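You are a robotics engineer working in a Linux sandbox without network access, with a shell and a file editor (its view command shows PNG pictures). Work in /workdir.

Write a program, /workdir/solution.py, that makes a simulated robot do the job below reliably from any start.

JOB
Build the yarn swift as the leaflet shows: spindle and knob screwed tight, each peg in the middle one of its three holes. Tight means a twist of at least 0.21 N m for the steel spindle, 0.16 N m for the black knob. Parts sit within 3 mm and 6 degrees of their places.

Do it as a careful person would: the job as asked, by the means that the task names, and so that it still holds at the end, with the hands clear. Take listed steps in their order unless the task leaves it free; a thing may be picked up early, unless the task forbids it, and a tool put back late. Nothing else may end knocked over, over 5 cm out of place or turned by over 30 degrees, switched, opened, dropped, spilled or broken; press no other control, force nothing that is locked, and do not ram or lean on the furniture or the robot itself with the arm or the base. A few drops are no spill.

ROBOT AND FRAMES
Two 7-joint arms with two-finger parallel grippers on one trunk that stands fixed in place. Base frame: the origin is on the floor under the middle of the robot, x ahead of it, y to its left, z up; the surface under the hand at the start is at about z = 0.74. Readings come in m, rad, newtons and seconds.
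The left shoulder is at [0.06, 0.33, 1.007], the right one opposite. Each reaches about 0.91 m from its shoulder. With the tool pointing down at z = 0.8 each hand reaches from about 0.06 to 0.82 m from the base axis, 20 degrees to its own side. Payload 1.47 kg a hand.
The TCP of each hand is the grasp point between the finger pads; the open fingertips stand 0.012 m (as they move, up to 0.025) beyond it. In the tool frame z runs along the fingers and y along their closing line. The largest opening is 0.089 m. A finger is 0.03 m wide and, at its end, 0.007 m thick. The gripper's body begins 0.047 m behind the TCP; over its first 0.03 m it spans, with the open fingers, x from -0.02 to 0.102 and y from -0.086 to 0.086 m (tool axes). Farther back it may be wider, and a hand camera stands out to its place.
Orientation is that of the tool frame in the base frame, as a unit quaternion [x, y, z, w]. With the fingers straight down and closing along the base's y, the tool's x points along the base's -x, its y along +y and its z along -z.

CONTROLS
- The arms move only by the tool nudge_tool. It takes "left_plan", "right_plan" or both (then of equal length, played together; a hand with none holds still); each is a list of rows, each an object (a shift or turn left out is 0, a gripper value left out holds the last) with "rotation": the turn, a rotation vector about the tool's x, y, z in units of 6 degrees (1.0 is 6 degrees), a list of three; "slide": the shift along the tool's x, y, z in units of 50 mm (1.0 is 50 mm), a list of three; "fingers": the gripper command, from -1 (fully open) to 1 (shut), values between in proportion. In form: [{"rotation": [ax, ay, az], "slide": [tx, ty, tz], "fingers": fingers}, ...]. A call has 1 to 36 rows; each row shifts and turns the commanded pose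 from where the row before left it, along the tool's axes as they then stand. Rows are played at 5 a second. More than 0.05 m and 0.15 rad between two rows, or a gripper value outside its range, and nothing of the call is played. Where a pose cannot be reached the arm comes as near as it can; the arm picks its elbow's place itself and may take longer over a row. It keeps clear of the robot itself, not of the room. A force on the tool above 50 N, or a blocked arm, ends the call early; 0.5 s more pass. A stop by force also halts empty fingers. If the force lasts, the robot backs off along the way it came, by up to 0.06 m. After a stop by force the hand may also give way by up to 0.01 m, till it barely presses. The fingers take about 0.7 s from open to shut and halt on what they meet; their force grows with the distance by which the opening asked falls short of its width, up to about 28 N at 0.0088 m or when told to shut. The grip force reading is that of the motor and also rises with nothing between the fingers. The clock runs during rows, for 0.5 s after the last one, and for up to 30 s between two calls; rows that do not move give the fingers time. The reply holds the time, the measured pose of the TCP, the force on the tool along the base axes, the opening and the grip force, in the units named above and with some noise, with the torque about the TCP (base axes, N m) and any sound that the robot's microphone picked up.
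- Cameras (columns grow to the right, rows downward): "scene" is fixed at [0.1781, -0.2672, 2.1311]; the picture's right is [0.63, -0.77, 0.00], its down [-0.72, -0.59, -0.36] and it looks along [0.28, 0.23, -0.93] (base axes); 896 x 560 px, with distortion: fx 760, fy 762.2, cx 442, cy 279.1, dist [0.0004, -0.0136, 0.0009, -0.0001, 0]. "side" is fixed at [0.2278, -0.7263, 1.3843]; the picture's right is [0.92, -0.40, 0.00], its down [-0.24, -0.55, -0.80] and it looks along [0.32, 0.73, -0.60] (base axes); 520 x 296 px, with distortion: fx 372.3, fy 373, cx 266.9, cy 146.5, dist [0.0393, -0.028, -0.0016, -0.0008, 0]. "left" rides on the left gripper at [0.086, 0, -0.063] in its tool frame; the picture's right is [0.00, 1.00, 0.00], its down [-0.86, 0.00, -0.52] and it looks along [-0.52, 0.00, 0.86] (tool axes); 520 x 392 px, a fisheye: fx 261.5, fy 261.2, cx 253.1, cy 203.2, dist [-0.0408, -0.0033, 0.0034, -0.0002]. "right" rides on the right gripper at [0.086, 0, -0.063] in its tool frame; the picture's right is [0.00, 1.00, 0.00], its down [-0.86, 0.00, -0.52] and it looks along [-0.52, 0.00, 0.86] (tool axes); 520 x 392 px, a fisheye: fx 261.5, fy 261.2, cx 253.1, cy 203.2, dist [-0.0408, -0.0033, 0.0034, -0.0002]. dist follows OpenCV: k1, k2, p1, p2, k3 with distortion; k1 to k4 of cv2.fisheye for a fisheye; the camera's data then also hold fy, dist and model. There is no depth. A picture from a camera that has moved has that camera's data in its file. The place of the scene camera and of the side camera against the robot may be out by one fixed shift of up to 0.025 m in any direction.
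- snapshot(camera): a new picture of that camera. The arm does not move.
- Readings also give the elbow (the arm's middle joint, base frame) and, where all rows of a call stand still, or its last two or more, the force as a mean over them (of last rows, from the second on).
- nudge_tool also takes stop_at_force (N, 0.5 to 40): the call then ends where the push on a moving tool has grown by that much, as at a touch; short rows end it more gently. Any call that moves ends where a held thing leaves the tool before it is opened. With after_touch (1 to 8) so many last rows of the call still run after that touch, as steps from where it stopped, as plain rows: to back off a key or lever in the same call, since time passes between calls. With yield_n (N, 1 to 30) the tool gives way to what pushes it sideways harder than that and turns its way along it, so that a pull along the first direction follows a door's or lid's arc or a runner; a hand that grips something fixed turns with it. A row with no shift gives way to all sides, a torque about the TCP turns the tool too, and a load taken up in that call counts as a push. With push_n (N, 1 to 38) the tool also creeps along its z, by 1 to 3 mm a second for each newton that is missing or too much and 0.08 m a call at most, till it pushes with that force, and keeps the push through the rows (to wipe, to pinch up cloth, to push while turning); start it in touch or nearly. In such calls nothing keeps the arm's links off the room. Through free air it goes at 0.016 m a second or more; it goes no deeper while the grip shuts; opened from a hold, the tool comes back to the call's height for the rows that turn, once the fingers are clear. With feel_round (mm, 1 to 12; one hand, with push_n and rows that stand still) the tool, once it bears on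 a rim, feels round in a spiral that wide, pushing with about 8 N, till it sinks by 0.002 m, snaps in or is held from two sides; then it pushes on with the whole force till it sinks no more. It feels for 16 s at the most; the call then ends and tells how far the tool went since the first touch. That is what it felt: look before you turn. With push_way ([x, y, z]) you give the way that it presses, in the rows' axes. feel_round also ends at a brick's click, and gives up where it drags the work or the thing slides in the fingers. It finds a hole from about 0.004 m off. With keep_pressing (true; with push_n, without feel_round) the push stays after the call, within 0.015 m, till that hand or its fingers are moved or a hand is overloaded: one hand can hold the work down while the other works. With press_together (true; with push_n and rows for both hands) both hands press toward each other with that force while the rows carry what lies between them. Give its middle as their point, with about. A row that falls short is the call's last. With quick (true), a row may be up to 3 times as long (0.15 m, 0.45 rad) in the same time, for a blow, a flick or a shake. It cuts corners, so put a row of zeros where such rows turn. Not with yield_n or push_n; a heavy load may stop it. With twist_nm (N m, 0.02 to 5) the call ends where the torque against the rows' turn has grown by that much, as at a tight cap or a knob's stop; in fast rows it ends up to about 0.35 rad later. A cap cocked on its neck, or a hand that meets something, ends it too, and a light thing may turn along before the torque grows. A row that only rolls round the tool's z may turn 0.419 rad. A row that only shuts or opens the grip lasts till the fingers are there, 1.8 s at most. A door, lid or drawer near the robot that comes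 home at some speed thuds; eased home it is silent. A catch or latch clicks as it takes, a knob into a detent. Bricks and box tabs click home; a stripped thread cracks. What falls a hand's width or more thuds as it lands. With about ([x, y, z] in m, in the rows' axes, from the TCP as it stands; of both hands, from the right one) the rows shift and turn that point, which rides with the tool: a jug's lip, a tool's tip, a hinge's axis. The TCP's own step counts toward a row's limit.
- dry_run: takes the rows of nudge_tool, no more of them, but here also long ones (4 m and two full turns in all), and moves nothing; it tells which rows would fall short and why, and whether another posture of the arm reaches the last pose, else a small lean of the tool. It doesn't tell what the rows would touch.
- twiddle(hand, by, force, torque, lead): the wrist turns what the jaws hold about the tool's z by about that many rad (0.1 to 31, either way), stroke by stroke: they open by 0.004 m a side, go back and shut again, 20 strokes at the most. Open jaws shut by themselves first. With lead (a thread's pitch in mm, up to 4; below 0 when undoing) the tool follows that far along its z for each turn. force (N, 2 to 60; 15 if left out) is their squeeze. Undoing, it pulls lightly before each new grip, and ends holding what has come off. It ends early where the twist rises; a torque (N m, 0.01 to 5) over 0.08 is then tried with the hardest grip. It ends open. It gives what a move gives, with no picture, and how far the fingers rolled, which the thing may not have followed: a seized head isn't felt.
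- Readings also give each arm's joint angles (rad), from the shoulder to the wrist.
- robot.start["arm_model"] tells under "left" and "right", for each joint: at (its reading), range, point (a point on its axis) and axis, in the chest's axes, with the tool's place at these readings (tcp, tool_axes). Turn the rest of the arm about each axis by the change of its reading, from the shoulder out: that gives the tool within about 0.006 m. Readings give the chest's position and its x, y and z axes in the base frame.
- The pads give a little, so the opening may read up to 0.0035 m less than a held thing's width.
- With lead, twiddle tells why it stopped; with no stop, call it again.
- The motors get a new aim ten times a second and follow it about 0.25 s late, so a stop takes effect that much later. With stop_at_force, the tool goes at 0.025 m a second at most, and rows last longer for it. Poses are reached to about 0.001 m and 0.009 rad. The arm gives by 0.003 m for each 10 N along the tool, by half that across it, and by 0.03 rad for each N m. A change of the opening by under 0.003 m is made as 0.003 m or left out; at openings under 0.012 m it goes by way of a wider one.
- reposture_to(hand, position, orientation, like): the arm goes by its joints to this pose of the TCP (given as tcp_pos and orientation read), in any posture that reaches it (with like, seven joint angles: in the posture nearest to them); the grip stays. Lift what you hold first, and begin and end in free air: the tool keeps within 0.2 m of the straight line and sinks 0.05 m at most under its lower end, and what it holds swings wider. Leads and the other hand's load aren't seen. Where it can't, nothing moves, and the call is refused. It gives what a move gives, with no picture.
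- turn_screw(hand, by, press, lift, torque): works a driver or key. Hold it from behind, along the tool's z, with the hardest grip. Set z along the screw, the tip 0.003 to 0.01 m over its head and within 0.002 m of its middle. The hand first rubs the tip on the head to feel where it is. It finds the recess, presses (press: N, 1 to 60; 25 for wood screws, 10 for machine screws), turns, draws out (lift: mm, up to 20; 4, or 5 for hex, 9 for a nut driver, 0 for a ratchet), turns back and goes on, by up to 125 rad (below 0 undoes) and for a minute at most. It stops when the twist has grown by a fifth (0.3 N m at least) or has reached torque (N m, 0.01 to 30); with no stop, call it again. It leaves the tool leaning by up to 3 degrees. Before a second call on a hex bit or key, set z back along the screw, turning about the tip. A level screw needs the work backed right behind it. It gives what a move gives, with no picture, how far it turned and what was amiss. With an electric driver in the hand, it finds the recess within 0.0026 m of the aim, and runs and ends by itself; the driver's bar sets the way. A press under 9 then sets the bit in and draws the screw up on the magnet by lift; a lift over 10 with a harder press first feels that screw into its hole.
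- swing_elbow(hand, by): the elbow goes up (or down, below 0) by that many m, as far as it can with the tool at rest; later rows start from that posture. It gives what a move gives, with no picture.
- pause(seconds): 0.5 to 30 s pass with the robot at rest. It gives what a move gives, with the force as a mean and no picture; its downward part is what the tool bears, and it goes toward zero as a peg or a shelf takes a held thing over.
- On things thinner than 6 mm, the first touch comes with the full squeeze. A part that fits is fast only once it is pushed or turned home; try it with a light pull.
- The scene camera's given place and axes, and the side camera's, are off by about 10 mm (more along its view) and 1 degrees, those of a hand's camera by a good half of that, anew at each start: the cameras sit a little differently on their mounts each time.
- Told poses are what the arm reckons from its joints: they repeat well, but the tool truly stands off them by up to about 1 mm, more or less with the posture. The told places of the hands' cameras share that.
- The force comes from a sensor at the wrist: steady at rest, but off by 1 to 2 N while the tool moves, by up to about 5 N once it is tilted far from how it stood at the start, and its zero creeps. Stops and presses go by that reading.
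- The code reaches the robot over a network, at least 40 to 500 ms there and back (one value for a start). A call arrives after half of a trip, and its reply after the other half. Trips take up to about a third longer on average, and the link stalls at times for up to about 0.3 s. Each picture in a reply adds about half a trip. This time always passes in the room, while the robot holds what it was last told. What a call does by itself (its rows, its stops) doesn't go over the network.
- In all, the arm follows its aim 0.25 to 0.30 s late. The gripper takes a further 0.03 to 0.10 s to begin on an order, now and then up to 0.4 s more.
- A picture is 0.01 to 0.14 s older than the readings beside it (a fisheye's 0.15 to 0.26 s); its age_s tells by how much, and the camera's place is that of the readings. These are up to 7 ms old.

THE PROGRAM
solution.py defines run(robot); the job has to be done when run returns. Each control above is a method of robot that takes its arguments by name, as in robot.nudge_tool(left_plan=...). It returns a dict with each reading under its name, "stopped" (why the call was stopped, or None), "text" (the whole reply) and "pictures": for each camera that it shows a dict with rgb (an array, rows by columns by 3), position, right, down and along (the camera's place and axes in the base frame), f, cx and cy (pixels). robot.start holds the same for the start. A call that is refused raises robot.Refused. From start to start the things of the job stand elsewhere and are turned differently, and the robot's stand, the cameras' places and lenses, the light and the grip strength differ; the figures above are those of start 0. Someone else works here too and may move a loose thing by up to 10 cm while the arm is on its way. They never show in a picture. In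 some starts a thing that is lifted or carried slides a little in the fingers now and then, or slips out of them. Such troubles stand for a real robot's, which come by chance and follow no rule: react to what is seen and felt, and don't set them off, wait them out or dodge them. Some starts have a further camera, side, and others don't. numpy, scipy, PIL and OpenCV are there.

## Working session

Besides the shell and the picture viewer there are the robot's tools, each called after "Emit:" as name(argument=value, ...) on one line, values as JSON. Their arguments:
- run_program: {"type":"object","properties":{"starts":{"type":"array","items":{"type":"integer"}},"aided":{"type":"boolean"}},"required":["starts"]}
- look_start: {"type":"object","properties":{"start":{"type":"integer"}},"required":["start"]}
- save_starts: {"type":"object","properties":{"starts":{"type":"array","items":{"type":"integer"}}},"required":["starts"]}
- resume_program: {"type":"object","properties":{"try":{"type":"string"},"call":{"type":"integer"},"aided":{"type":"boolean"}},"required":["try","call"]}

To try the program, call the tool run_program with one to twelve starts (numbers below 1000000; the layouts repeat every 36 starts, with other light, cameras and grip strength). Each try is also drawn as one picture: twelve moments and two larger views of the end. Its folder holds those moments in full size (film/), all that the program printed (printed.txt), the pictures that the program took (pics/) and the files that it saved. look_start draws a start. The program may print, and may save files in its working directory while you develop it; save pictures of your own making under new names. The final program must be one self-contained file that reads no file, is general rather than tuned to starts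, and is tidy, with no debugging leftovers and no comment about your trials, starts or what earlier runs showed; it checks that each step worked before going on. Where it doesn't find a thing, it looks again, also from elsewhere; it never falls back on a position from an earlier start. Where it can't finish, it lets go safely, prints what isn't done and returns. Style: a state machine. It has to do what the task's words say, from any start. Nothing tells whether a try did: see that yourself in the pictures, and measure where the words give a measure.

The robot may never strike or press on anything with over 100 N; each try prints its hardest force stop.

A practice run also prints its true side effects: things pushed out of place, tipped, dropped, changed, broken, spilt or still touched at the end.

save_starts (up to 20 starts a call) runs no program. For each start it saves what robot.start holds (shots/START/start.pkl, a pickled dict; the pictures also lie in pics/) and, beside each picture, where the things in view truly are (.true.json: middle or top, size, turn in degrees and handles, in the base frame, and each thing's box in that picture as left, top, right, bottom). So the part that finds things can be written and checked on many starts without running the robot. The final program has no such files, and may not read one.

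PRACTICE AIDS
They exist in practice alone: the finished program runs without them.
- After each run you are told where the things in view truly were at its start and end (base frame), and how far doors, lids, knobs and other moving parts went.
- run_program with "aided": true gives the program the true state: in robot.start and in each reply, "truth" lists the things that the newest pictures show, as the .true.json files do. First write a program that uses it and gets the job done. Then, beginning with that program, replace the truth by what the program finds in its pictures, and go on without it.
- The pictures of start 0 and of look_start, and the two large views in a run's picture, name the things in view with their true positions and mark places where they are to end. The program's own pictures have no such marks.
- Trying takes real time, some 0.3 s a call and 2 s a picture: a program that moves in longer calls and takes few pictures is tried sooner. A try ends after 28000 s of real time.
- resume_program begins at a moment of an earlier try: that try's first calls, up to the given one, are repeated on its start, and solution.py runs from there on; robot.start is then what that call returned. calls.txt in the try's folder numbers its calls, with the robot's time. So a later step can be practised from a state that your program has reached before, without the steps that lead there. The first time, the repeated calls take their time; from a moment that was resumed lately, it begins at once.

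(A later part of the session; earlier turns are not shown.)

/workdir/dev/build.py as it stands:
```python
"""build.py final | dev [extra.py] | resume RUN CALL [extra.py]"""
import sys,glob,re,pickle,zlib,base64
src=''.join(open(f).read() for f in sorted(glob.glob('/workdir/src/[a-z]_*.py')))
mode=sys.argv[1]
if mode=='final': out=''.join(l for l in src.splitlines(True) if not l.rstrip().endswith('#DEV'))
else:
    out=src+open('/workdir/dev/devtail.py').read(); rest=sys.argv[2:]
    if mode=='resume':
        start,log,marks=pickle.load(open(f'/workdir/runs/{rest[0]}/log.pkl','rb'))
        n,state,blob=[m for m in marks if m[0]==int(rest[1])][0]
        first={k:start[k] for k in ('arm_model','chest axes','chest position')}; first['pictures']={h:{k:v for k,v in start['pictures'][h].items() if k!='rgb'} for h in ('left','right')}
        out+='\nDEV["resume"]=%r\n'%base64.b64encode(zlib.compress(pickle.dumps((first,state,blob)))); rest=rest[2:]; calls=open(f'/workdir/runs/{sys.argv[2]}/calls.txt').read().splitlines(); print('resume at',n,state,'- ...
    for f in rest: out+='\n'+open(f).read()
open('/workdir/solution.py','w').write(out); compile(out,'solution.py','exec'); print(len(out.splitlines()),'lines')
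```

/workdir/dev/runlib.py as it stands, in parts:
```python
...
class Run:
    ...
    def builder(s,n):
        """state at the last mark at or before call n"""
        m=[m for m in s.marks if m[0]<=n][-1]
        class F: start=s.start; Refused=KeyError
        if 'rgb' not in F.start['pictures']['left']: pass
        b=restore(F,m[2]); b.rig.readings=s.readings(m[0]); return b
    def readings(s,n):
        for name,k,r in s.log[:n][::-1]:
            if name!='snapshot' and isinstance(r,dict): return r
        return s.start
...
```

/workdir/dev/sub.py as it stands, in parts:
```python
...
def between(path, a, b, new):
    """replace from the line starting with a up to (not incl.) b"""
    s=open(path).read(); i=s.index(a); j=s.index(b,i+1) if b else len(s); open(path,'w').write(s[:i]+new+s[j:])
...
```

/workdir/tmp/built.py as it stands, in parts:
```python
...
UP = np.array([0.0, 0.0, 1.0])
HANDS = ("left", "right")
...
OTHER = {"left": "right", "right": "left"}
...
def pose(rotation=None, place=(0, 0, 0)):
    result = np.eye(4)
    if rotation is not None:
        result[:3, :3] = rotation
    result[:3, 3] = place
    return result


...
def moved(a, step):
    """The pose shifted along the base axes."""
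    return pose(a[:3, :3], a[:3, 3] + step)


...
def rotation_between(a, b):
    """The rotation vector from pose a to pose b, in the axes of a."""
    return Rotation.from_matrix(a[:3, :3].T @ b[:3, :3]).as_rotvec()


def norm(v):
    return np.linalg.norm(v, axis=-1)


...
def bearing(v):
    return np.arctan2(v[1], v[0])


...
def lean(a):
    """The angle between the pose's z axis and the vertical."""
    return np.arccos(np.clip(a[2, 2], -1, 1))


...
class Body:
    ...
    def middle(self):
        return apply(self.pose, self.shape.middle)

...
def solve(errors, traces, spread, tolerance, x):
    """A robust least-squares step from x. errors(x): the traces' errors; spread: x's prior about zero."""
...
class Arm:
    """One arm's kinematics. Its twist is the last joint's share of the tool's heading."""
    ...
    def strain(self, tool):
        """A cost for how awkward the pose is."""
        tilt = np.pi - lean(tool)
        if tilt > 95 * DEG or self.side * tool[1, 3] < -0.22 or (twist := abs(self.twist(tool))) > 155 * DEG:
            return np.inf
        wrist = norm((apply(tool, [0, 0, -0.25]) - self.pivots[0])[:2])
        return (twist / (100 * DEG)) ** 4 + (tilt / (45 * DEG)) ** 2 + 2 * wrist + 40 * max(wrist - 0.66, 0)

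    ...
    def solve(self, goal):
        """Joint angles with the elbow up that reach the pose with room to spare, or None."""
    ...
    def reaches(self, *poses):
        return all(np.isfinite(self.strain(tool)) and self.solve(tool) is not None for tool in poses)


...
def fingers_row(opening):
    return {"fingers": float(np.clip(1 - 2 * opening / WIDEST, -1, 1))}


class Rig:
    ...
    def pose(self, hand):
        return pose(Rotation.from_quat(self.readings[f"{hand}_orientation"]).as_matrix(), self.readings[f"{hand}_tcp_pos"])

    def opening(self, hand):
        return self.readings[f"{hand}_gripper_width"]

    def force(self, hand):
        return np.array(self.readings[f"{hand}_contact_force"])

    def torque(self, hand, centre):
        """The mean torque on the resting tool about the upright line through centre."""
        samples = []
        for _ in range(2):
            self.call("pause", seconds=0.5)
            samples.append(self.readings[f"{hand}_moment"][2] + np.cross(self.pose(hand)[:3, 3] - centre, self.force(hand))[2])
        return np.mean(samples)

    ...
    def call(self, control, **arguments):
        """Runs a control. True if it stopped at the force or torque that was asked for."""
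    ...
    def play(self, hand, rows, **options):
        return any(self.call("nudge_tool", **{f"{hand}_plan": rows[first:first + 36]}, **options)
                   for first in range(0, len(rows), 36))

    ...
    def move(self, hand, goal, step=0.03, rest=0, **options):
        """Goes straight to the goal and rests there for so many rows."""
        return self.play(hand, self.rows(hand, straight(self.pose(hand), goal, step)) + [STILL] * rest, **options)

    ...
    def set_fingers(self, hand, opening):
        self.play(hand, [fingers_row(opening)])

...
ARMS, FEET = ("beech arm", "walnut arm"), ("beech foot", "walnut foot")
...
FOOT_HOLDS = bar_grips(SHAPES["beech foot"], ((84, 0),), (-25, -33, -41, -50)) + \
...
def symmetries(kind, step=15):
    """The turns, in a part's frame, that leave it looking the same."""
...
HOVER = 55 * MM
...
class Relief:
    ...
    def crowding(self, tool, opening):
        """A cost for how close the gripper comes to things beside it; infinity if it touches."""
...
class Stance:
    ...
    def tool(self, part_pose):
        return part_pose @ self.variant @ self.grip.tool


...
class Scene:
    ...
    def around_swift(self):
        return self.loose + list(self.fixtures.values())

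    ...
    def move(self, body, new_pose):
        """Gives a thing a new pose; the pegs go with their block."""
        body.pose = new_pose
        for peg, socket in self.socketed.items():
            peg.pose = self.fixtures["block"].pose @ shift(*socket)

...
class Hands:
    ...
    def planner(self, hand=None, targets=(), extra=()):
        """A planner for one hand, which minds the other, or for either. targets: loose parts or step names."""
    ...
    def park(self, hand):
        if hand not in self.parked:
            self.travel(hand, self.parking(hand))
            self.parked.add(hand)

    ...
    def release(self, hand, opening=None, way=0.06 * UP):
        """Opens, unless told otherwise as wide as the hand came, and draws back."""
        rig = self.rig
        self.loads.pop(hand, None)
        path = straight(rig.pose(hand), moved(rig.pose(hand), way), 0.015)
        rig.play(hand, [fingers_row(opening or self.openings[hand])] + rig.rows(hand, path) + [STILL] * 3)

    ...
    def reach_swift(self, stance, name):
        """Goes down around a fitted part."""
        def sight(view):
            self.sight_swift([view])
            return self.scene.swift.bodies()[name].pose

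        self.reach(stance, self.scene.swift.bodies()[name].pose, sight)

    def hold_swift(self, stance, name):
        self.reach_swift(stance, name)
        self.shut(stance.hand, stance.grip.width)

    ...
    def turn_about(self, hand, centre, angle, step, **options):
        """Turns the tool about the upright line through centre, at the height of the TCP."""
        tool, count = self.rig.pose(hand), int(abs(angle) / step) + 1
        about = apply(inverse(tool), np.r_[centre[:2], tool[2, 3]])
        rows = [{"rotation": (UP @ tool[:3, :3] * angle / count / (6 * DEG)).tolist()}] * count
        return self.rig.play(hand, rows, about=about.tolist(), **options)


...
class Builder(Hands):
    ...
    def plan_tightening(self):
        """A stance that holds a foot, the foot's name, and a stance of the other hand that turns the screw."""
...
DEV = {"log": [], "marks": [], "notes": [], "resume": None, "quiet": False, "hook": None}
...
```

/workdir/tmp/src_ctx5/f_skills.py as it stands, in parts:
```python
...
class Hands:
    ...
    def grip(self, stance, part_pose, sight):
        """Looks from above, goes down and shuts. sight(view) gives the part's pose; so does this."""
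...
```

```bash
cd /workdir; cat > dev/expT.py <<'E'
def yaws(b,h):
    T=b.rig.robot.snapshot(camera=h)["truth"]
    y={t["name"].split()[-1][:4]+t["name"][0]:t["yaw"] for t in T if any(k in t["name"] for k in("spindle","knob","walnut foot"))}
    return y
def tq(b,h,c): return b.rig.readings[h+"_moment"][2]+np.cross(b.rig.pose(h)[:3,3]-c,b.rig.force(h))[2]
def main(b,s):
    rig=b.rig; holder,foot,w=b.plan_tightening(); h=w.hand
    b.park(h); b.hold_swift(holder,foot); b.reach_swift(w,b.step.name); c=b.scene.swift.centre; home=rig.pose(h)
    print("start",yaws(b,h),"zero %.2f"%rig.torque(h,c))
    def stroke(label,ang,step,thr,grip=True,n=2):
        rig.play(h,[fingers_row(w.grip.width+0.012)]); rig.move(h,home,rest=2)
        if grip: rig.set_fingers(h,0.0)
        z=tq(b,h,c); wd=rig.opening(h)
        st=b.turn_about(h,c,-ang,step,**({"twist_nm":thr} if thr else {}))
        out=[tq(b,h,c)]; F=rig.force(h); Fh=rig.force(OTHER[h])
        for _ in range(n): rig.call("pause",seconds=0.5); out.append(tq(b,h,c))
        print(label,"step",step,"thr",thr,"w%.1f"%(wd*1000),"stop" if st else "-","%.1f deg"%np.degrees(norm(rotation_between(home,rig.pose(h)))),"z %.2f"%z,np.round(out,2),F,Fh,yaws(b,h))
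    for thr in (0.03,0.05,0.07): stroke("open",0.6,0.02,thr,False,0)
    for thr in (0.08,0.11,0.14,0.17,0.20,0.23,0.26,0.29,0.32,0.36):
        stroke("grip",0.6,0.02,thr)
    for step in (0.02,0.06,0.06): stroke("grip",0.6,step,0.45)
    b.release(h); b.release(holder.hand)
DEV["main"]=main
E
python3 dev/build.py resume 025_start3 106 dev/expT.py
```

```text
resume at 106 NEXT_STEP -> call 106
2419 lines
```

Emit:
resume_program(try="025_start3", call=106, aided=true)

```text
start 3: the program ran to its end; ended at 431 s after 117 calls; force stops 0; side effects: none; picture: runs/026_start3/film.png
truly, at the start (base frame, m): beech foot middle [0.607, 0.022, 0.753], turned 148.0 degrees; walnut foot middle [0.621, -0.109, 0.753], turned 14.0 degrees; beech arm middle [0.423, 0.133, 0.749], turned -83.0 degrees; walnut arm middle [0.56, -0.288, 0.749], turned 174.0 degrees; wooden spacer middle [0.733, -0.193, 0.753], turned 168.0 degrees; brass bearing ring middle [0.671, -0.389, 0.744], turned 9.0 degrees; brass bearing ring middle [0.383, -0.108, 0.744], turned -80.0 degrees; wooden peg middle [0.621, 0.239, 0.798], turned 104.0 degrees; wooden peg middle [0.633, 0.191, 0.798], turned 104.0 degrees; wooden peg middle [0.67, 0.251, 0.798], turned 104.0 degrees; wooden peg middle [0.682, 0.202, 0.798], turned 104.0 degrees; steel spindle middle [0.833, 0.262, 0.751], turned -58.0 degrees; black knob middle [0.758, 0.006, 0.75], turned -108.0 degrees; starched round mat middle [0.675, 0.57, 0.788], turned -79.0 degrees; drying stand middle [0.675, 0.57, 0.763], turned 90.0 degrees
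truly, at the end (base frame, m): beech foot middle [0.521, -0.018, 0.753], turned -163.0 degrees; walnut foot middle [0.521, -0.018, 0.753], turned -71.0 degrees; beech arm middle [0.45, 0.258, 0.749], turned 30.0 degrees; walnut arm middle [0.56, -0.288, 0.749], turned 174.0 degrees; wooden spacer middle [0.733, -0.193, 0.753], turned 168.0 degrees; brass bearing ring middle [0.671, -0.389, 0.744], turned 9.0 degrees; brass bearing ring middle [0.383, -0.108, 0.744], turned -80.0 degrees; wooden peg middle [0.621, 0.239, 0.798], turned 104.0 degrees; wooden peg middle [0.633, 0.191, 0.798], turned 104.0 degrees; wooden peg middle [0.67, 0.251, 0.798], turned 104.0 degrees; wooden peg middle [0.682, 0.202, 0.798], turned 104.0 degrees; steel spindle middle [0.521, -0.018, 0.799], turned -103.0 degrees; black knob middle [0.758, 0.006, 0.75], turned -108.0 degrees; peg block middle [0.676, 0.227, 0.753], turned -76.0 degrees; leaflet middle [0.944, -0.042, 0.873], turned -89.0 degrees
start {'footw': -70.0, 'spins': -91.0, 'knobb': -108.0} zero 0.01
open step 0.02 thr 0.03 w41.2 stop 3.6 deg z -0.00 [-0.03] [-0.5  0.4  0.6] [ 0.8 -0.3  0. ] {'footw': -70.0, 'spins': -91.0, 'knobb': -108.0}
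open step 0.02 thr 0.05 w41.2 stop 12.3 deg z -0.01 [-0.07] [-0.8  0.1  0. ] [0.8 0.1 0. ] {'footw': -70.0, 'spins': -91.0, 'knobb': -108.0}
open step 0.02 thr 0.07 w41.2 stop 2.5 deg z -0.04 [-0.01] [-0.1  0.1  0.2] [-0.2  0.4  0.4] {'footw': -70.0, 'spins': -91.0, 'knobb': -108.0}
grip step 0.02 thr 0.08 w28.8 stop 2.9 deg z -0.02 [-0.02 -0.02 -0.17] [-0.3 -0.9  0.9] [0.2 0.5 0. ] {'footw': -70.0, 'spins': -93.0, 'knobb': -108.0}
grip step 0.02 thr 0.11 w28.8 stop 0.4 deg z -0.07 [-0.   -0.03 -0.1 ] [-0.2 -0.3  0.2] [0.6 0.4 0.1] {'footw': -70.0, 'spins': -94.0, 'knobb': -108.0}
grip step 0.02 thr 0.14 w28.8 stop 0.8 deg z -0.16 [-0.12 -0.04 -0.07] [-0.4 -0.2  0.6] [0.4 0.7 1. ] {'footw': -70.0, 'spins': -94.0, 'knobb': -108.0}
grip step 0.02 thr 0.17 w28.8 stop 2.0 deg z -0.02 [-0.1  -0.01 -0.1 ] [-0.7  0.8  0.2] [ 1.2 -0.3  0.7] {'footw': -70.0, 'spins': -94.0, 'knobb': -108.0}
grip step 0.02 thr 0.2 w28.8 stop 0.5 deg z 0.07 [-0.05 -0.01 -0.1 ] [-1.2 -0.7  1.3] [ 1.1 -0.1 -0.1] {'footw': -70.0, 'spins': -94.0, 'knobb': -108.0}
grip step 0.02 thr 0.23 w28.8 stop 2.0 deg z 0.08 [ 0.04 -0.   -0.12] [-1.6 -0.1  0. ] [ 1.9 -0.4 -0.1] {'footw': -71.0, 'spins': -94.0, 'knobb': -108.0}
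grip step 0.02 thr 0.26 w28.8 stop 5.4 deg z 0.10 [ 0.   -0.03 -0.14] [-1.4 -0.5  0.3] [ 1.6 -0.2 -0.1] {'footw': -71.0, 'spins': -95.0, 'knobb': -108.0}
grip step 0.02 thr 0.29 w28.8 stop 7.9 deg z 0.09 [-0.01 -0.06 -0.2 ] [-1.9 -0.6  0.7] [ 2.  -0.5  0. ] {'footw': -71.0, 'spins': -96.0, 'knobb': -108.0}
grip step 0.02 thr 0.32 w28.8 - 33.8 deg z -0.09 [0.26 0.18 0.2 ] [-5.2  1.   1.1] [ 5.  -0.8  0.1] {'footw': -71.0, 'spins': -99.0, 'knobb': -108.0}
grip step 0.02 thr 0.36 w28.8 - 34.1 deg z -0.03 [0.23 0.11 0.1 ] [-3.7  0.5  1.9] [4.3 0.1 0. ] {'footw': -72.0, 'spins': -100.0, 'knobb': -108.0}
grip step 0.02 thr 0.45 w28.8 - 33.7 deg z 0.05 [0.32 0.23 0.19] [-4.8  1.1  0.6] [ 5.2 -0.8  0. ] {'footw': -71.0, 'spins': -101.0, 'knobb': -108.0}
grip step 0.06 thr 0.45 w28.8 - 34.0 deg z -0.03 [0.28 0.26 0.21] [-4.2  0.7  2.5] [4.1 0.2 0.2] {'footw': -72.0, 'spins': -102.0, 'knobb': -108.0}
grip step 0.06 thr 0.45 w28.8 - 34.1 deg z 0.02 [0.23 0.17 0.14] [-5.6  1.2  1.4] [ 6.1 -1.3  0. ] {'footw': -71.0, 'spins': -102.0, 'knobb': -108.0}
calls 117 real 296
```

```bash
cd /workdir; python3 - <<'E'
import sys; sys.path.insert(0,'dev'); from sub import *
between('dev/expT.py','    for thr in (0.03','    b.release(h)','''    for thr in (0.08,0.11,0.11,0.14,0.14,0.17,0.17,0.20,0.20,0.23,0.23,0.26,0.26,0.30,0.30,0.35,0.35):
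        stroke("grip",0.63,0.02,thr,n=1)
''')
E
python3 dev/build.py resume 025_start3 260 dev/expT.py
```

```text
resume at 260 NEXT_STEP -> call 260
2417 lines
```

Emit:
resume_program(try="025_start3", call=260, aided=true)

```text
start 3: the program ran to its end; ended at 631 s after 4 calls; force stops 0; side effects: none; picture: runs/027_start3/film.png
truly, at the start (base frame, m): beech foot middle [0.607, 0.022, 0.753], turned 148.0 degrees; walnut foot middle [0.621, -0.109, 0.753], turned 14.0 degrees; beech arm middle [0.423, 0.133, 0.749], turned -83.0 degrees; walnut arm middle [0.56, -0.288, 0.749], turned 174.0 degrees; wooden spacer middle [0.733, -0.193, 0.753], turned 168.0 degrees; brass bearing ring middle [0.671, -0.389, 0.744], turned 9.0 degrees; brass bearing ring middle [0.383, -0.108, 0.744], turned -80.0 degrees; wooden peg middle [0.621, 0.239, 0.798], turned 104.0 degrees; wooden peg middle [0.633, 0.191, 0.798], turned 104.0 degrees; wooden peg middle [0.67, 0.251, 0.798], turned 104.0 degrees; wooden peg middle [0.682, 0.202, 0.798], turned 104.0 degrees; steel spindle middle [0.833, 0.262, 0.751], turned -58.0 degrees; black knob middle [0.758, 0.006, 0.75], turned -108.0 degrees; starched round mat middle [0.675, 0.57, 0.788], turned -79.0 degrees; drying stand middle [0.675, 0.57, 0.763], turned 90.0 degrees
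truly, at the end (base frame, m): beech foot middle [0.518, -0.023, 0.753], turned 165.0 degrees; walnut foot middle [0.518, -0.023, 0.753], turned -104.0 degrees; beech arm middle [0.519, -0.023, 0.825], turned -145.0 degrees; walnut arm middle [0.557, -0.285, 0.749], turned 179.0 degrees; wooden spacer middle [0.518, -0.023, 0.795], turned 154.0 degrees; brass bearing ring middle [0.519, -0.023, 0.829], turned -20.0 degrees; brass bearing ring middle [0.518, -0.022, 0.812], turned -107.0 degrees; wooden peg middle [0.621, 0.239, 0.798], turned 104.0 degrees; wooden peg middle [0.633, 0.191, 0.798], turned 104.0 degrees; wooden peg middle [0.67, 0.251, 0.798], turned 104.0 degrees; wooden peg middle [0.682, 0.202, 0.798], turned 104.0 degrees; steel spindle middle [0.518, -0.023, 0.799], turned -133.0 degrees; black knob middle [0.396, 0.177, 0.75], turned -151.0 degrees; peg block middle [0.676, 0.227, 0.753], turned -76.0 degrees
swift.centre; home=rig.pose(h)
               ~~~~~~~~~~~~^^^^^^^^^^^^^
  File "solution.py", line 1892, in hold_swift
    self.reach_swift(stance, name)
    ~~~~~~~~~~~~~~~~^^^^^^^^^^^^^^
  File "solution.py", line 1889, in reach_swift
    self.reach(stance, self.scene.swift.bodies()[name].pose, sight)
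    ~~~~~~~~~~^^^^^^^^^^^^^^^^^^^^^^^^^^^^^^^^^^^^^^^^^^^^^^^^^^^^^
  File "solution.py", line 1719, in reach
    part_pose = sight(rig.look(hand))
  File "solution.py", line 1886, in sight
    self.sight_swift([view])
    ~~~~~~~~~~~~~~~~^^^^^^^^
  File "solution.py", line 1686, in sight_swift
    raise Mishap("the swift is not where it was")
<run_path>.Mishap: the swift is not where it was

calls 4 real 8
```

```bash
cd /workdir; cat > tmp/q2.py <<'E'
import sys; sys.path.insert(0,'/workdir/dev')
from runlib import *
for name in sys.argv[1:]:
    R=Run(name); print(name)
    for i,(n,st,_) in enumerate(R.marks):
        if st!='CHECK' or R.builder(n).step.kind!='peg': continue
        b=R.builder(n); c=b.scene.swift.centre
        T=R.log[n][2]['truth']
        print(n,b.step.name,[(round(np.degrees(bearing(np.array(t['centre'])-c))),round(t['centre'][2]*1000),t['tilt']) for t in T if 'centre' in t and 'wooden peg'==t['name'] and t['centre'][2]>0.83],[t['tilt'] for t in T if 'arm' in t['name'] and 'tilt' in t])
E
python3 tmp/q2.py 025_start2 025_start7; grep -n "MISHAP" -B4 runs/025_start7/notes.txt | grep -v ERR | cut -c1-140 | head -40;  grep -n "did not close" -B6 runs/025_start4/notes.txt | cut -c1-140
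```

```text
025_start2
575 peg 1 [(114, 866, 2)] [0, 0]
611 peg 2 [(25, 866, 2), (115, 868, 5)] [0, 0]
644 peg 3 [(114, 866, 1), (-64, 866, 2), (26, 868, 4)] [0, 0]
679 peg 4 [(25, 866, 1), (-156, 866, 2), (114, 866, 3), (-65, 868, 4)] [0, 0]
025_start7
769 peg 4 [(112, 866, 2)] [0, 0]
831 peg 1 [(24, 866, 1), (115, 868, 3)] [0, 0]
889 peg 2 [(115, 866, 1), (-64, 866, 1), (25, 868, 3)] [0, 0]
935 peg 3 [(25, 866, 1), (-153, 866, 1), (116, 866, 1), (-64, 868, 3)] [0, 0]
9-30 t=51 CLEAR_WAY beech foot
10-   30 aside walnut arm left 2.62 [0.51 0.25]
11-   32 sight walnut arm [0.03 0.53 -0.00] 1.00 170
12-   35 grip 0.00 22.30 [0.0 -0.30 0.0]
13:   35 MISHAP the fingers did not close on the part
--
130-   213 sight ring [0.34 -0.11 -0.00] 0.99 52
131-   215 grip 26.80 27.30 [-0.80 0.10 -0.40]
132-216 t=494 MOUNT upper ring
133-   217 !! stopped in row 5 (right hand): the held thing left the tool; the commanded pose is now the measured one
134:   217 MISHAP stopped in row 5 (right hand): the held thing left the tool; the commanded pose is now the measured one
--
142-   227 grip 26.80 27.80 [-1.1 -0.30 -0.40]
143-228 t=517 MOUNT upper ring
144-   229 !! heard: thud
145-   229 !! stopped in row 7 (right hand): the held thing left the tool; the commanded pose is now the measured one
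146:   229 MISHAP stopped in row 7 (right hand): the held thing left the tool; the commanded pose is now the measured one
--
207-   330 torque 0.08 -0.00 21.46 -0.03
208-   333 torque 0.08 -0.00 23.12 -0.02
209-   336 torque 0.07 -0.00 25.01 -0.02
210-   339 swift [0.0 0.0 0.0] None [115.2 -153.4 159.4 -109.3]
211:   339 MISHAP the swift is not where it was
--
237-   393 torque 0.09 -0.01 13.96 -0.05
238-   396 torque 0.07 -0.01 15.92 -0.02
239-   399 torque 0.08 -0.01 17.48 -0.01
240-   402 swift [0.0 0.0 0.0] None [115.5 -153.5 160.5 -108.2]
241:   402 MISHAP the swift is not where it was
--
267-   456 torque 0.09 -0.00 13.86 -0.11
268-   459 torque 0.09 -0.00 15.45 -0.10
269-   462 torque 0.05 -0.00 17.26 -0.08
270-   465 swift [0.0 0.0 0.0] None [115.5 -153.5 159.8 -109.0]
271:   465 MISHAP the swift is not where it was
--
297-   518 torque 0.12 -0.00 14.74 -0.21
298-   521 torque 0.11 -0.00 16.48 -0.22
299-   524 torque 0.12 -0.00 18.40 -0.19
300-   527 swift [0.0 0.0 0.0] None [114.9 -154.1 160.4 -108.2]
588-1223 t=2021 TURN_ARMS peg 4
589-   1223 turn beech arm left 1.93 -123.66
590-   1226 swift [-0.38 -0.62 -0.00] 0.74 [36.5 127.9 -154.5 -64.6]
591-   1227 !! left hand out of reach, approached as far as the arm can: row 1 (row 1: joint 1 at its end (1 is at the shoulder); short by 0
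592-   1228 !! left hand out of reach, approached as far as the arm can: row 1 (row 1: joint 1 at its end (1 is at the shoulder); short by 0
593-   1229 grip 0.00 22.40 [-0.20 -0.30 -0.10]
594:   1229 MISHAP the fingers did not close on the part
```

```bash
cd /workdir; cat > tmp/q2.py <<'E'
import sys; sys.path.insert(0,'/workdir/dev')
from runlib import *
R=Run('025_start2')
for a,b in ((600,611),(668,679)):
  for j in range(a,b):
    nm,k,r=R.log[j]
    if nm=='snapshot': continue
    print(j+1,'L' if 'left_plan' in k else 'R',k.get('stop_at_force',''),*[(h[0],(np.array(r[h+'_tcp_pos'])*1000).round(1).tolist(),r[h+'_contact_force'],r[h+'_moment'],'%.1f'%(r[h+'_gripper_width']*1000),'%.1f'%np.degrees(np.pi-lean(tool(r,h)))) for h in HANDS])
E
python3 tmp/q2.py | tr -d "'" | sed 's/, / /g'
```

```text
601 L  (l [443.0 49.3 898.9] [0.5 -0.7 -0.3] [0.09 0.08 0.02] 14.0 0.6) (r [551.5 -180.9 843.5] [0.9 -1.2 -1.3] [0.18 0.12 -0.06] 28.1 0.4)
602 L 8 (l [443.9 48.5 887.5] [0.1 -0.5 -0.8] [0.08 -0.03 0.02] 14.0 0.3) (r [551.3 -180.8 844.7] [0.6 -0.5 -1.2] [0.26 0.15 -0.06] 28.1 0.3)
603 L  (l [443.6 49.1 888.4] [0.1 -0.9 0.0] [0.13 0.02 0.01] 23.8 0.3) (r [551.5 -181.1 845.0] [0.2 -0.6 -1.0] [0.21 0.1 -0.03] 28.1 0.4)
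604 L 3.0 (l [444.0 48.0 874.7] [-0.1 -0.5 1.3] [0.07 0.0 0.0] 23.8 0.3) (r [551.5 -181.1 845.2] [0.2 -0.5 -0.6] [0.17 0.06 -0.04] 28.1 0.5)
605 L  (l [443.1 48.6 874.6] [-0.1 -0.3 0.5] [0.12 0.03 0.01] 14.0 0.3) (r [551.6 -181.2 845.2] [0.5 -1.3 -1.2] [0.16 0.06 -0.03] 28.1 0.5)
606 L 13 (l [444.2 48.9 870.3] [-0.1 0.0 0.9] [0.09 0.04 0.02] 14.0 0.3) (r [552.3 -181.3 849.1] [0.6 -1.0 -0.4] [0.19 0.13 -0.05] 28.1 0.7)
607 L 3.0 (l [443.9 48.7 870.3] [0.3 0.0 1.6] [0.14 0.0 0.01] 14.0 0.3) (r [552.2 -181.4 849.1] [1.0 -1.0 -0.6] [0.17 0.12 -0.04] 28.1 0.7)
608 L 22 (l [444.2 48.1 861.7] [-0.3 0.2 1.4] [0.04 -0.02 0.03] 14.0 0.6) (r [552.9 -181.7 854.6] [0.8 -1.4 -0.2] [0.17 0.1 -0.05] 28.1 1.2)
609 L 3.0 (l [442.9 47.9 861.9] [1.0 -1.2 0.5] [-0.12 -0.12 0.01] 14.0 0.4) (r [552.7 -180.9 854.4] [0.9 -0.1 -1.6] [0.2 0.18 -0.01] 28.1 1.1)
610 L  (l [443.4 47.8 951.9] [0.0 -0.4 0.2] [0.05 0.01 0.01] 39.6 0.3) (r [552.8 -181.1 854.7] [0.1 0.2 -1.6] [0.16 0.15 -0.03] 28.1 1.2)
611 R  (l [443.4 47.8 951.8] [-0.2 -0.4 0.1] [0.05 -0.02 0.01] 39.6 0.3) (r [553.1 -181.4 914.3] [0.8 -1.0 -1.4] [0.16 0.1 -0.06] 57.6 1.2)
669 L  (l [446.3 49.7 898.5] [0.0 -0.2 -0.2] [0.03 0.0 0.02] 13.7 0.3) (r [554.2 -188.4 846.1] [0.6 -1.9 -2.0] [0.36 0.13 -0.06] 28.1 15.0)
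670 L 8 (l [446.7 49.7 889.2] [0.0 -0.8 -1.8] [-0.01 0.0 0.02] 13.7 0.4) (r [554.1 -188.5 847.2] [0.5 -2.0 -1.9] [0.5 0.18 -0.08] 28.1 15.0)
671 L  (l [446.6 49.6 890.5] [-0.3 -0.1 0.0] [0.0 -0.03 0.02] 24.5 0.4) (r [554.3 -188.4 847.5] [0.7 -1.9 -1.8] [0.36 0.09 -0.1] 28.1 14.7)
672 L 3.0 (l [446.2 49.9 876.5] [-0.3 -0.2 0.9] [0.03 -0.03 0.0] 24.5 0.4) (r [554.2 -188.4 847.6] [0.7 -1.7 -1.7] [0.32 0.09 -0.07] 28.1 14.7)
673 L  (l [446.2 49.9 876.6] [-0.4 -0.1 0.2] [-0.01 -0.02 0.02] 13.7 0.4) (r [554.2 -188.4 847.5] [0.5 -1.7 -1.7] [0.35 0.08 -0.11] 28.1 14.7)
674 L 13 (l [446.2 49.8 870.9] [-0.2 -0.6 0.1] [-0.01 0.01 0.01] 13.7 0.4) (r [554.5 -188.3 850.7] [0.5 -2.4 -1.5] [0.48 0.15 -0.08] 28.1 14.5)
675 L 3.0 (l [445.9 49.9 870.6] [0.1 -0.6 0.5] [0.05 -0.03 0.02] 13.7 0.6) (r [554.5 -188.3 851.1] [0.4 -2.2 -1.6] [0.39 0.11 -0.04] 28.1 14.4)
676 L 22 (l [447.1 49.3 859.9] [0.8 -1.9 1.9] [-0.08 -0.04 0.0] 13.7 0.5) (r [555.8 -188.6 856.5] [0.0 -1.8 -0.9] [0.48 0.16 -0.01] 28.1 14.3)
677 L 3.0 (l [446.2 50.0 859.8] [1.2 -3.4 2.9] [-0.1 -0.11 -0.01] 13.7 0.5) (r [555.2 -187.6 856.6] [-1.2 0.5 -0.4] [0.44 0.15 -0.01] 28.1 14.2)
678 L  (l [445.8 50.6 947.7] [-0.3 -0.1 -0.3] [0.01 -0.03 0.02] 40.3 0.3) (r [555.7 -188.3 856.5] [-1.5 -0.4 -1.7] [0.48 0.13 0.03] 28.1 14.3)
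679 R  (l [445.7 50.6 947.6] [-0.4 0.1 -0.3] [-0.02 -0.06 0.02] 40.3 0.3) (r [555.8 -188.0 916.4] [0.1 -1.8 -2.3] [0.36 0.05 -0.08] 57.6 13.8)
```

```bash
cd /workdir; cat > tmp/q2.py <<'E'
import sys; sys.path.insert(0,'/workdir/dev')
from runlib import *
for name in sys.argv[1:]:
    R=Run(name); print(name); arms={h:Arm(R.start,h) for h in HANDS}; last={h:0 for h in HANDS}
    for j,(nm,k,r) in enumerate(R.log):
        if nm=='snapshot' or not isinstance(r,dict): continue
        for h in HANDS:
            if h+'_plan' in k or k.get('hand')==h:
                q=np.array(r[h+'_joint angles']); s=arms[h].solve(tool(r,h))
                if s is None: continue
                d=np.abs(q-s).max()
                if abs(d-last[h])>0.45: print(j+1,nm[:5],h,'%.1f'%d,q.round(1),s.round(1),np.round(r[h+'_tcp_pos'],2),'tilt %.0f'%np.degrees(np.pi-lean(tool(r,h)))); last[h]=d
print(arms['left'].limits.round(2).tolist())
E
python3 tmp/q2.py 025_start4 025_start3 | sed 's/  */ /g' | head -70
```

```text
025_start4
47 nudge right 0.6 [-0. 0.4 0.6 2. -0.3 0.8 -0.4] [ 0.5 0.4 -0. 2. -0. 0.7 -0.7] [ 0.51 -0.07 0.81] tilt 0
74 nudge left 2.1 [-1.1 1.1 1.3 2.6 -0.5 0.1 -1.1] [ 0.4 0.2 -0. 2.5 1.6 0.9 -2.5] [0.42 0.04 0.83] tilt 55
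75 nudge right 0.1 [ 0.5 -0.1 -0.3 2.5 1.3 1. -1.5] [ 0.4 -0.1 -0.2 2.5 1.3 1. -1.5] [ 0.42 -0.09 0.9 ] tilt 55
92 nudge right 0.8 [ 1.3 0.5 -0.8 1.8 0.5 1. 2.3] [ 0.6 0.4 -0. 1.9 -0. 0.9 2.6] [ 0.52 -0.03 0.85] tilt 1
93 nudge right 0.1 [ 0.5 0.4 0.1 1.9 -0.1 0.9 -2.6] [ 0.6 0.4 -0. 1.9 -0. 0.9 -2.6] [ 0.52 -0.03 0.85] tilt 0
94 nudge right 0.6 [ 1.1 0.5 -0.6 1.9 0.4 0.9 2.4] [ 0.6 0.4 -0. 1.9 0. 0.9 2.6] [ 0.52 -0.03 0.85] tilt 0
112 nudge left 2.8 [-1.9 -0.3 2.6 2.1 -1. 0.4 1.6] [ 0.9 0.2 -0.2 2.1 -1.1 0.5 1.7] [ 0.51 -0.03 0.89] tilt 40
369 nudge right 0.1 [ 0.5 0.3 0.1 1.8 -0. 1. 0.1] [0.6 0.3 0. 1.8 0. 1. 0.1] [ 0.53 -0.03 0.92] tilt 0
444 nudge right 0.7 [ 0. 0.4 0.7 1.8 -0.3 1.1 -1.8] [ 0.6 0.3 -0. 1.8 -0. 1. -2. ] [ 0.52 -0.03 0.91] tilt 0
451 nudge right 0.1 [ 0.6 0.4 -0.1 1.8 0. 1. 2.6] [ 0.6 0.4 -0. 1.8 0. 1. 2.6] [ 0.52 -0.03 0.88] tilt 0
452 nudge right 0.7 [-0. 0.5 0.7 1.8 -0.4 1. -2.4] [ 0.6 0.4 -0. 1.8 -0. 0.9 -2.6] [ 0.52 -0.03 0.88] tilt 0
453 nudge right 0.1 [ 0.7 0.4 -0.1 1.8 0. 0.9 2.6] [ 0.6 0.4 -0. 1.8 0. 0.9 2.6] [ 0.52 -0.03 0.88] tilt 0
455 nudge right 0.7 [-0. 0.5 0.7 1.8 -0.3 1. -2.4] [ 0.6 0.4 -0. 1.8 -0. 1. -2.6] [ 0.52 -0.03 0.88] tilt 0
456 nudge right 0.1 [ 0.7 0.4 -0.1 1.8 0.1 1. 2.6] [0.6 0.4 0. 1.8 0. 0.9 2.6] [ 0.52 -0.03 0.88] tilt 0
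457 nudge right 0.7 [-0. 0.4 0.7 1.8 -0.3 1. -2.4] [ 0.6 0.4 -0. 1.8 -0. 0.9 -2.6] [ 0.52 -0.03 0.88] tilt 0
458 nudge right 0.1 [ 0.7 0.4 -0.1 1.8 0.1 0.9 2.6] [ 0.6 0.4 -0. 1.8 -0. 0.9 2.6] [ 0.52 -0.03 0.88] tilt 0
459 nudge right 0.7 [-0. 0.4 0.7 1.8 -0.3 1. -2.4] [ 0.6 0.4 -0. 1.8 -0. 0.9 -2.6] [ 0.52 -0.03 0.88] tilt 0
460 nudge right 0.1 [ 0.7 0.4 -0.1 1.8 0.1 0.9 2.6] [ 0.6 0.4 -0. 1.8 0. 0.9 2.6] [ 0.52 -0.03 0.87] tilt 0
461 nudge right 0.7 [ 0. 0.4 0.7 1.8 -0.3 1. -2.4] [ 0.6 0.4 -0. 1.8 -0. 0.9 -2.6] [ 0.52 -0.03 0.88] tilt 0
462 nudge right 0.1 [ 0.7 0.4 -0.2 1.8 0.1 0.9 2.6] [ 0.6 0.4 -0. 1.8 -0. 0.9 2.6] [ 0.52 -0.03 0.87] tilt 0
463 nudge right 0.6 [ 0. 0.4 0.6 1.8 -0.3 1. -2.4] [ 0.6 0.4 -0. 1.8 -0. 0.9 -2.6] [ 0.52 -0.03 0.87] tilt 0
464 nudge right 0.2 [ 0.7 0.4 -0.2 1.8 0.1 0.9 2.6] [ 0.6 0.4 -0. 1.8 -0. 0.9 2.6] [ 0.52 -0.03 0.87] tilt 0
465 nudge right 0.6 [ 0. 0.4 0.6 1.8 -0.3 1. -2.4] [ 0.6 0.4 -0. 1.8 -0. 0.9 -2.6] [ 0.52 -0.03 0.87] tilt 0
469 nudge right 0.1 [-0.4 -0.5 0.1 2.3 0. 1.3 -0. ] [-0.3 -0.5 -0. 2.3 0. 1.3 -0. ] [ 0.38 -0.44 1.03] tilt 0
472 nudge left 2.4 [-1.6 -1.2 1.7 1.7 -1.9 -1.4 2.8] [ 0.8 0.1 -0. 2.3 -0. 0.7 0.6] [0.38 0. 0.84] tilt 0
485 repos left 0.0 [ 0.6 0.4 0. 1.3 -0. 1.4 0.6] [ 0.7 0.4 0. 1.3 -0. 1.4 0.6] [ 0.52 -0.03 1.03] tilt 0
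543 nudge left 1.9 [ 1.1 0.4 -0.5 2.4 2.4 0.4 -2.4] [-0.4 0.8 1.1 2.6 0.5 -0.6 -1.1] [0.46 0.05 0.77] tilt 41
587 nudge left 0.6 [ 1.1 0.2 -0.4 2.4 2.1 0.2 -2.2] [ 0.5 0.2 0.2 2.4 2.2 0.1 -2.4] [0.46 0.05 0.83] tilt 41
597 nudge left 0.2 [ 1. 0.1 -0.2 2.3 0. 0.7 0.5] [ 0.8 0.1 0. 2.3 -0. 0.7 0.6] [0.38 0. 0.84] tilt 0
602 nudge left 0.9 [ 0.5 -0.7 -0.7 2.3 -0.4 1.4 0.4] [-0.3 -0.5 -0. 2.3 0. 1.3 -0. ] [0.38 0.44 1.03] tilt 0
607 nudge left 0.4 [ 1. 0.5 -0.4 1.6 0.2 1.1 0.4] [ 0.7 0.4 -0. 1.6 -0. 1.1 0.5] [ 0.53 -0.03 0.93] tilt 0
663 nudge left 1.6 [ 2.3 -0.4 -1.7 2.7 0.4 -0.3 -0.8] [ 0.8 0.1 -0.1 2.4 1.9 0.1 -2. ] [0.46 0.05 0.87] tilt 41
665 nudge left 3.3 [ 2.8 -0.7 -2.2 2.6 0.3 -0.6 -0.9] [-0.5 0.8 1.1 2.6 0.5 -0.6 -1.2] [0.46 0.05 0.77] tilt 41
708 nudge left 2.2 [ 2.6 -0.5 -2. 2.6 0.4 -0.4 -0.8] [ 0.4 0.2 0.2 2.4 2.2 0.1 -2.4] [0.46 0.05 0.83] tilt 41
712 nudge left 2.7 [ 2.2 0.5 -2.7 2.3 0.2 1.3 -0.2] [-0.3 -0.5 0. 2.3 -0. 1.3 0. ] [0.38 0.44 1.03] tilt 0
716 nudge left 1.5 [ 2.2 0.4 -1.5 2.2 0.5 1. 0.2] [ 0.8 0. 0. 2.2 -0. 0.9 0.6] [0.38 0. 0.9 ] tilt 0
723 nudge left 2.7 [ 2.3 0.5 -2.7 2.3 0.2 1.3 -0.2] [-0.3 -0.5 -0. 2.3 0. 1.3 -0. ] [0.38 0.44 1.03] tilt 0
770 nudge left 1.3 [ 1. -1. -0.9 2.2 -0.7 1.6 0.7] [-0.3 -0.5 -0. 2.3 0. 1.3 -0. ] [0.38 0.44 1.03] tilt 0
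774 nudge left 2.2 [ 2.9 -0.9 -1.9 1.6 -0.9 1. 0.1] [ 0.6 0.4 0. 1.7 0.1 0.8 -0.5] [ 0.55 -0.06 0.92] tilt 15
776 nudge left 1.7 [ 2.5 -0.5 -1.6 2.2 -0.6 1. 1. ] [0.8 0. 0. 2.2 0. 0.9 0.6] [0.38 0. 0.9 ] tilt 0
783 nudge left 3.7 [ 2.2 -0.6 -1.8 2.4 -1.8 0.1 1. ] [ 0.8 0.1 -0.1 2.4 1.8 0.1 -2. ] [0.46 0.05 0.87] tilt 41
785 nudge left 3.2 [ 2.3 -1. -2. 2.4 -2.3 0.4 1.2] [-0.5 0.9 1.2 2.6 0.6 -0.6 -1.3] [0.46 0.05 0.77] tilt 41
1056 nudge left 4.2 [ 2.2 -0.8 -1.9 2.4 -2.1 0.3 1.1] [ 0.5 0.2 0.2 2.4 2.1 0.2 -2.4] [0.46 0.05 0.83] tilt 41
1057 nudge left 1.2 [ 0.9 -0.9 -0.9 2.3 -0.6 1.6 0.6] [-0.3 -0.5 -0. 2.3 0. 1.3 0. ] [0.38 0.44 1.03] tilt 0
1074 nudge left 2.3 [ 2.5 -0.8 -1.9 1.6 -0.8 1.2 -0. ] [ 0.2 0.4 0. 1.7 0. 1. -0.5] [0.62 0.19 0.89] tilt 0
1088 nudge left 1.6 [ 2.1 -0.6 -1.5 2.3 -0.8 0.9 0.4] [ 0.5 -0. 0. 2.3 0.1 0.6 -0.2] [0.48 0.07 0.92] tilt 15
1090 nudge left 2.2 [ 2.5 -0.6 -2. 1.8 -0.3 1.2 1.3] [0.3 0.3 0. 1.8 0.2 1.2 0.9] [0.53 0.11 0.91] tilt 15
1101 nudge left 1.6 [ 2.1 -0.6 -1.4 2.3 -0.8 0.9 0.4] [ 0.5 -0. 0. 2.3 0.1 0.6 -0.2] [0.47 0.07 0.92] tilt 15
1103 nudge left 2.2 [ 2.5 -0.6 -2. 1.8 -0.4 1.2 1.4] [0.3 0.3 0. 1.8 0.2 1.2 0.9] [0.52 0.11 0.91] tilt 15
1235 nudge left 0.4 [ 1.3 0.4 -0.4 1.7 0.2 1.1 -0.9] [ 1. 0.4 -0. 1.7 -0. 1.1 -0.8] [ 0.38 -0.13 0.92] tilt 0
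1241 nudge left 0.9 [ 1.1 0.5 -0.9 2. 0.8 1. -1.9] [ 0.3 0.3 0.1 2. 0.3 0.8 -1.6] [0.55 0.11 0.85] tilt 15
025_start3
48 nudge right 0.7 [-0.1 0.5 0.7 2. -0.5 0.8 -0.1] [ 0.6 0.4 -0. 2.1 -0. 0.7 -0.4] [ 0.5 -0.06 0.81] tilt 0
68 nudge right 0.1 [-0.3 -0.5 -0. 2.3 -0. 1.3 0. ] [-0.3 -0.5 0. 2.3 -0. 1.3 -0. ] [ 0.38 -0.44 1.03] tilt 0
75 nudge right 1.0 [ 1.1 -0.1 -0.1 2.5 1.8 0. -1.9] [ 2.1 -0.3 -1.1 2.7 0.8 -0.2 -1.1] [0.38 0.03 0.92] tilt 45
80 nudge right 0.5 [ 1.1 0.1 -0.1 2.3 2.2 0.1 -2.3] [ 0.6 0.2 0.4 2.2 2.3 0.1 -2.4] [0.4 0.07 0.88] tilt 46
92 nudge right 0.0 [ 0.6 0.4 -0. 1.8 -0. 0.9 -2.6] [ 0.6 0.4 -0. 1.8 -0. 0.9 -2.6] [ 0.52 -0.02 0.85] tilt 1
93 nudge right 0.8 [ 1.2 0.5 -0.8 1.8 0.4 0.9 2.3] [ 0.6 0.4 -0. 1.8 -0. 0.9 2.6] [ 0.52 -0.02 0.85] tilt 0
95 nudge right 0.2 [ 0.5 0.4 0.2 1.8 -0.1 0.9 -2.6] [ 0.6 0.4 -0. 1.8 0. 0.9 -2.6] [ 0.52 -0.02 0.85] tilt 0
96 nudge right 0.6 [ 1.1 0.5 -0.6 1.8 0.4 0.9 2.4] [ 0.6 0.4 -0. 1.8 0. 0.9 2.6] [ 0.52 -0.02 0.85] tilt 0
113 nudge right 2.0 [ 2.3 -0.6 -1.9 2.4 -0.4 0.1 -0.5] [ 0.4 0.1 0.1 2.3 1.2 0.4 -1.7] [ 0.52 -0.03 0.9 ] tilt 40
115 nudge right 2.9 [ 2.7 -0.7 -2.3 2.4 -0.4 -0.2 -0.5] [-0. 0.5 0.6 2.2 1.6 0.1 -2.2] [ 0.52 -0.03 0.8 ] tilt 40
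127 nudge right 3.7 [ 2.9 -0.6 -2.4 2.4 -0.3 -0.3 -0.5] [-0.5 0.9 1.3 2.2 1.2 -0.4 -2. ] [ 0.52 -0.03 0.8 ] tilt 40
136 nudge right 2.8 [ 2.7 -0.4 -2.2 2.4 -0.2 -0.2 -0.4] [ 0.1 0.3 0.5 2.2 1.6 0.1 -1.9] [ 0.52 -0.03 0.86] tilt 40
137 nudge right 0.9 [ 0.6 -0.7 -0.7 2.3 -0.4 1.4 0.4] [-0.3 -0.5 0. 2.3 -0. 1.3 0. ] [ 0.38 -0.44 1.03] tilt 0
174 nudge left 0.6 [ 0. 0.3 0.6 1.9 -0.2 1. -1.3] [ 0.6 0.3 -0. 1.9 -0. 1. -1.4] [0.5 0.04 0.9 ] tilt 0
217 nudge left 1.5 [-0.6 -0.4 1.1 2.8 1.4 0.4 -1.5] [ 0.9 -0.2 -0.4 2.9 0.8 0.1 -1.1] [0.39 0.19 0.82] tilt 24
227 nudge left 2.2 [-1.6 -1. 1.7 1.6 1. 1.4 1.5] [ 0.7 0.4 0. 1.7 -0. 1.1 2. ] [ 0.52 -0.02 0.91] tilt 0
252 nudge left 0.9 [-1.3 -0.7 0.7 2.3 0.4 1.4 -0.4] [-0.3 -0.5 -0. 2.3 0. 1.3 -0. ] [0.38 0.44 1.03] tilt 0
```

```bash
cd /workdir; grep -n "TIGHTEN" -A12 runs/025_start1/notes.txt | grep -v ERR | head -24 | cut -c1-200; cat > tmp/q2.py <<'E'
import sys; sys.path.insert(0,'/workdir/dev')
from runlib import *
R=Run('025_start1'); n=[m[0] for m in R.marks if m[1]=='TIGHTEN'][0]; b=R.builder(n); sw=b.scene.swift
print(b.step.name,sw.centre,np.degrees(list(sw.yaws.values())),[(x.kind,x.middle[:2].round(2).tolist()) for x in b.scene.around_swift() if x.kind!='peg'])
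bodies=sw.bodies()
for name in FEET:
    pl=b.planner(targets=[name])
    for hand,end in itertools.product(HANDS,symmetries(name)):
        row=[]
        for g in FOOT_HOLDS:
            t=bodies[name].pose@end@g.tool; arm=b.rig.arms[hand]
            row.append('%.1f/%s/%d'%(arm.strain(t),pl.bare.crowding(t,g.width),arm.reaches(t,moved(t,HOVER*UP))))
        print(hand,'%4.0f'%np.degrees(bearing(t[:3,3]-sw.centre)),row)
print(b.rig.arms['left'].limits.round(2).tolist())
E
python3 tmp/q2.py
```

```text
61:109 t=301 TIGHTEN spindle
62-   109 tighten plan 6.54 1
63-   112 swift [-0.73 -0.50 0.00] 0.91 [10.2 101.5]
64-   114 grip 38.10 27.70 [-0.30 0.30 0.50]
65-   115 !! left hand out of reach, approached as far as the arm can: row 13 (row 13: the arm would meet the other arm; short by 0.033 m and 0.087 rad)
66-   115 travel fell short left [52.3 -155.9 -190.8] [-1.222, -0.723, 1.398, 1.684, 0.253, 1.508, 0.956]
67-   117 REFUSED reposture_to it found no way there; nothing moved
68-   117 MISHAP reposture_to was refused: it found no way there; nothing moved
69-117 t=324 RECOVER spindle
70-   118 !! right hand out of reach, approached as far as the arm can: row 2 (row 2: the arm would meet the other arm; short by 0.012 m and 0.0 rad)
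71-119 t=328 SEARCH spindle
72-   120 !! right hand out of reach, approached as far as the arm can: row 2 (row 2: the arm would meet the other arm; short by 0.011 m and 0.0 rad)
73-   121 !! right hand out of reach, approached as far as the arm can: row 1 (row 1: the arm would meet the other arm; short by 0.01 m and 0.052 rad)
--
77:129 t=354 TIGHTEN spindle
78-   129 tighten plan 6.53 1
79-   131 swift [-0.06 -0.15 -0.00] 0.83 [10.2 101.3]
80-   133 grip 38.10 28.10 [-0.30 0.60 0.60]
81-   134 !! left hand out of reach, approached as far as the arm can: row 11 (row 11: the arm would meet the other arm; short by 0.021 m and 0.052 rad)
82-   134 !! stopped in row 11 (left hand): the arm was blocked (arm near the other arm); the commanded pose is now the measured one
83-   134 MISHAP stopped in row 11 (left hand): the arm was blocked (arm near the other arm); the commanded pose is now the measured one
84-134 t=370 RECOVER spindle
85-   135 !! right hand out of reach, approached as far as the arm can: row 2 (row 2: the arm would meet the other arm; short by 0.012 m and 0.0 rad)
86-136 t=375 SEARCH spindle
spindle [ 0.542 -0.019  0.74 ] [ 10.29  101.514] [('beech arm', [0.48, 0.46]), ('spacer', [0.72, 0.18]), ('ring', [0.54, -0.18]), ('ring', [0.42, -0.19]), ('knob', [0.55, -0.26]), ('walnut arm', [0.3, -0.02]), ('block', [0.6, 0.32]), ('leaflet', [0.84, 0.13])]
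left   10 ['9.1/0.0/0', '10.5/0.0/0', '11.9/0.0/0', '13.4/inf/0', '4.5/0.0/0', '6.7/0.0/0']
left -170 ['1.3/0.0/1', '1.6/0.0/1', '1.8/0.0/1', '2.2/0.0/1', '3.8/0.0/1', '4.0/0.0/1']
right   10 ['inf/0.0/0', 'inf/0.0/0', 'inf/0.0/0', 'inf/inf/0', '4.9/0.0/0', '7.5/0.0/0']
right -170 ['1.1/0.0/1', '1.3/0.0/1', '1.5/0.0/1', '1.9/0.0/1', '6.5/0.0/1', '6.8/0.0/1']
left  102 ['1.3/0.0/1', '1.5/0.0/1', '1.8/0.0/1', '2.2/0.0/1', '4.1/0.0/1', '4.3/0.0/1']
left  -78 ['9.7/0.0/0', '11.2/0.0/0', '12.6/0.0/0', '14.1/0.0/0', '4.7/0.0/0', '7.0/1.0/0']
right  102 ['4.2/0.0/1', '5.3/0.0/1', '6.5/0.0/1', '7.7/0.0/0', '1.7/0.0/1', '3.4/0.0/1']
right  -78 ['1.7/0.0/1', '2.0/0.0/1', '2.3/0.0/1', '2.7/0.0/1', '2.4/0.0/1', '2.7/1.0/1']
[[-3.05, 3.05], [-2.02, 2.06], [-3.05, 3.05], [-0.05, 3.16], [-3.05, 3.05], [-1.66, 3.11], [-3.05, 3.05]]
```

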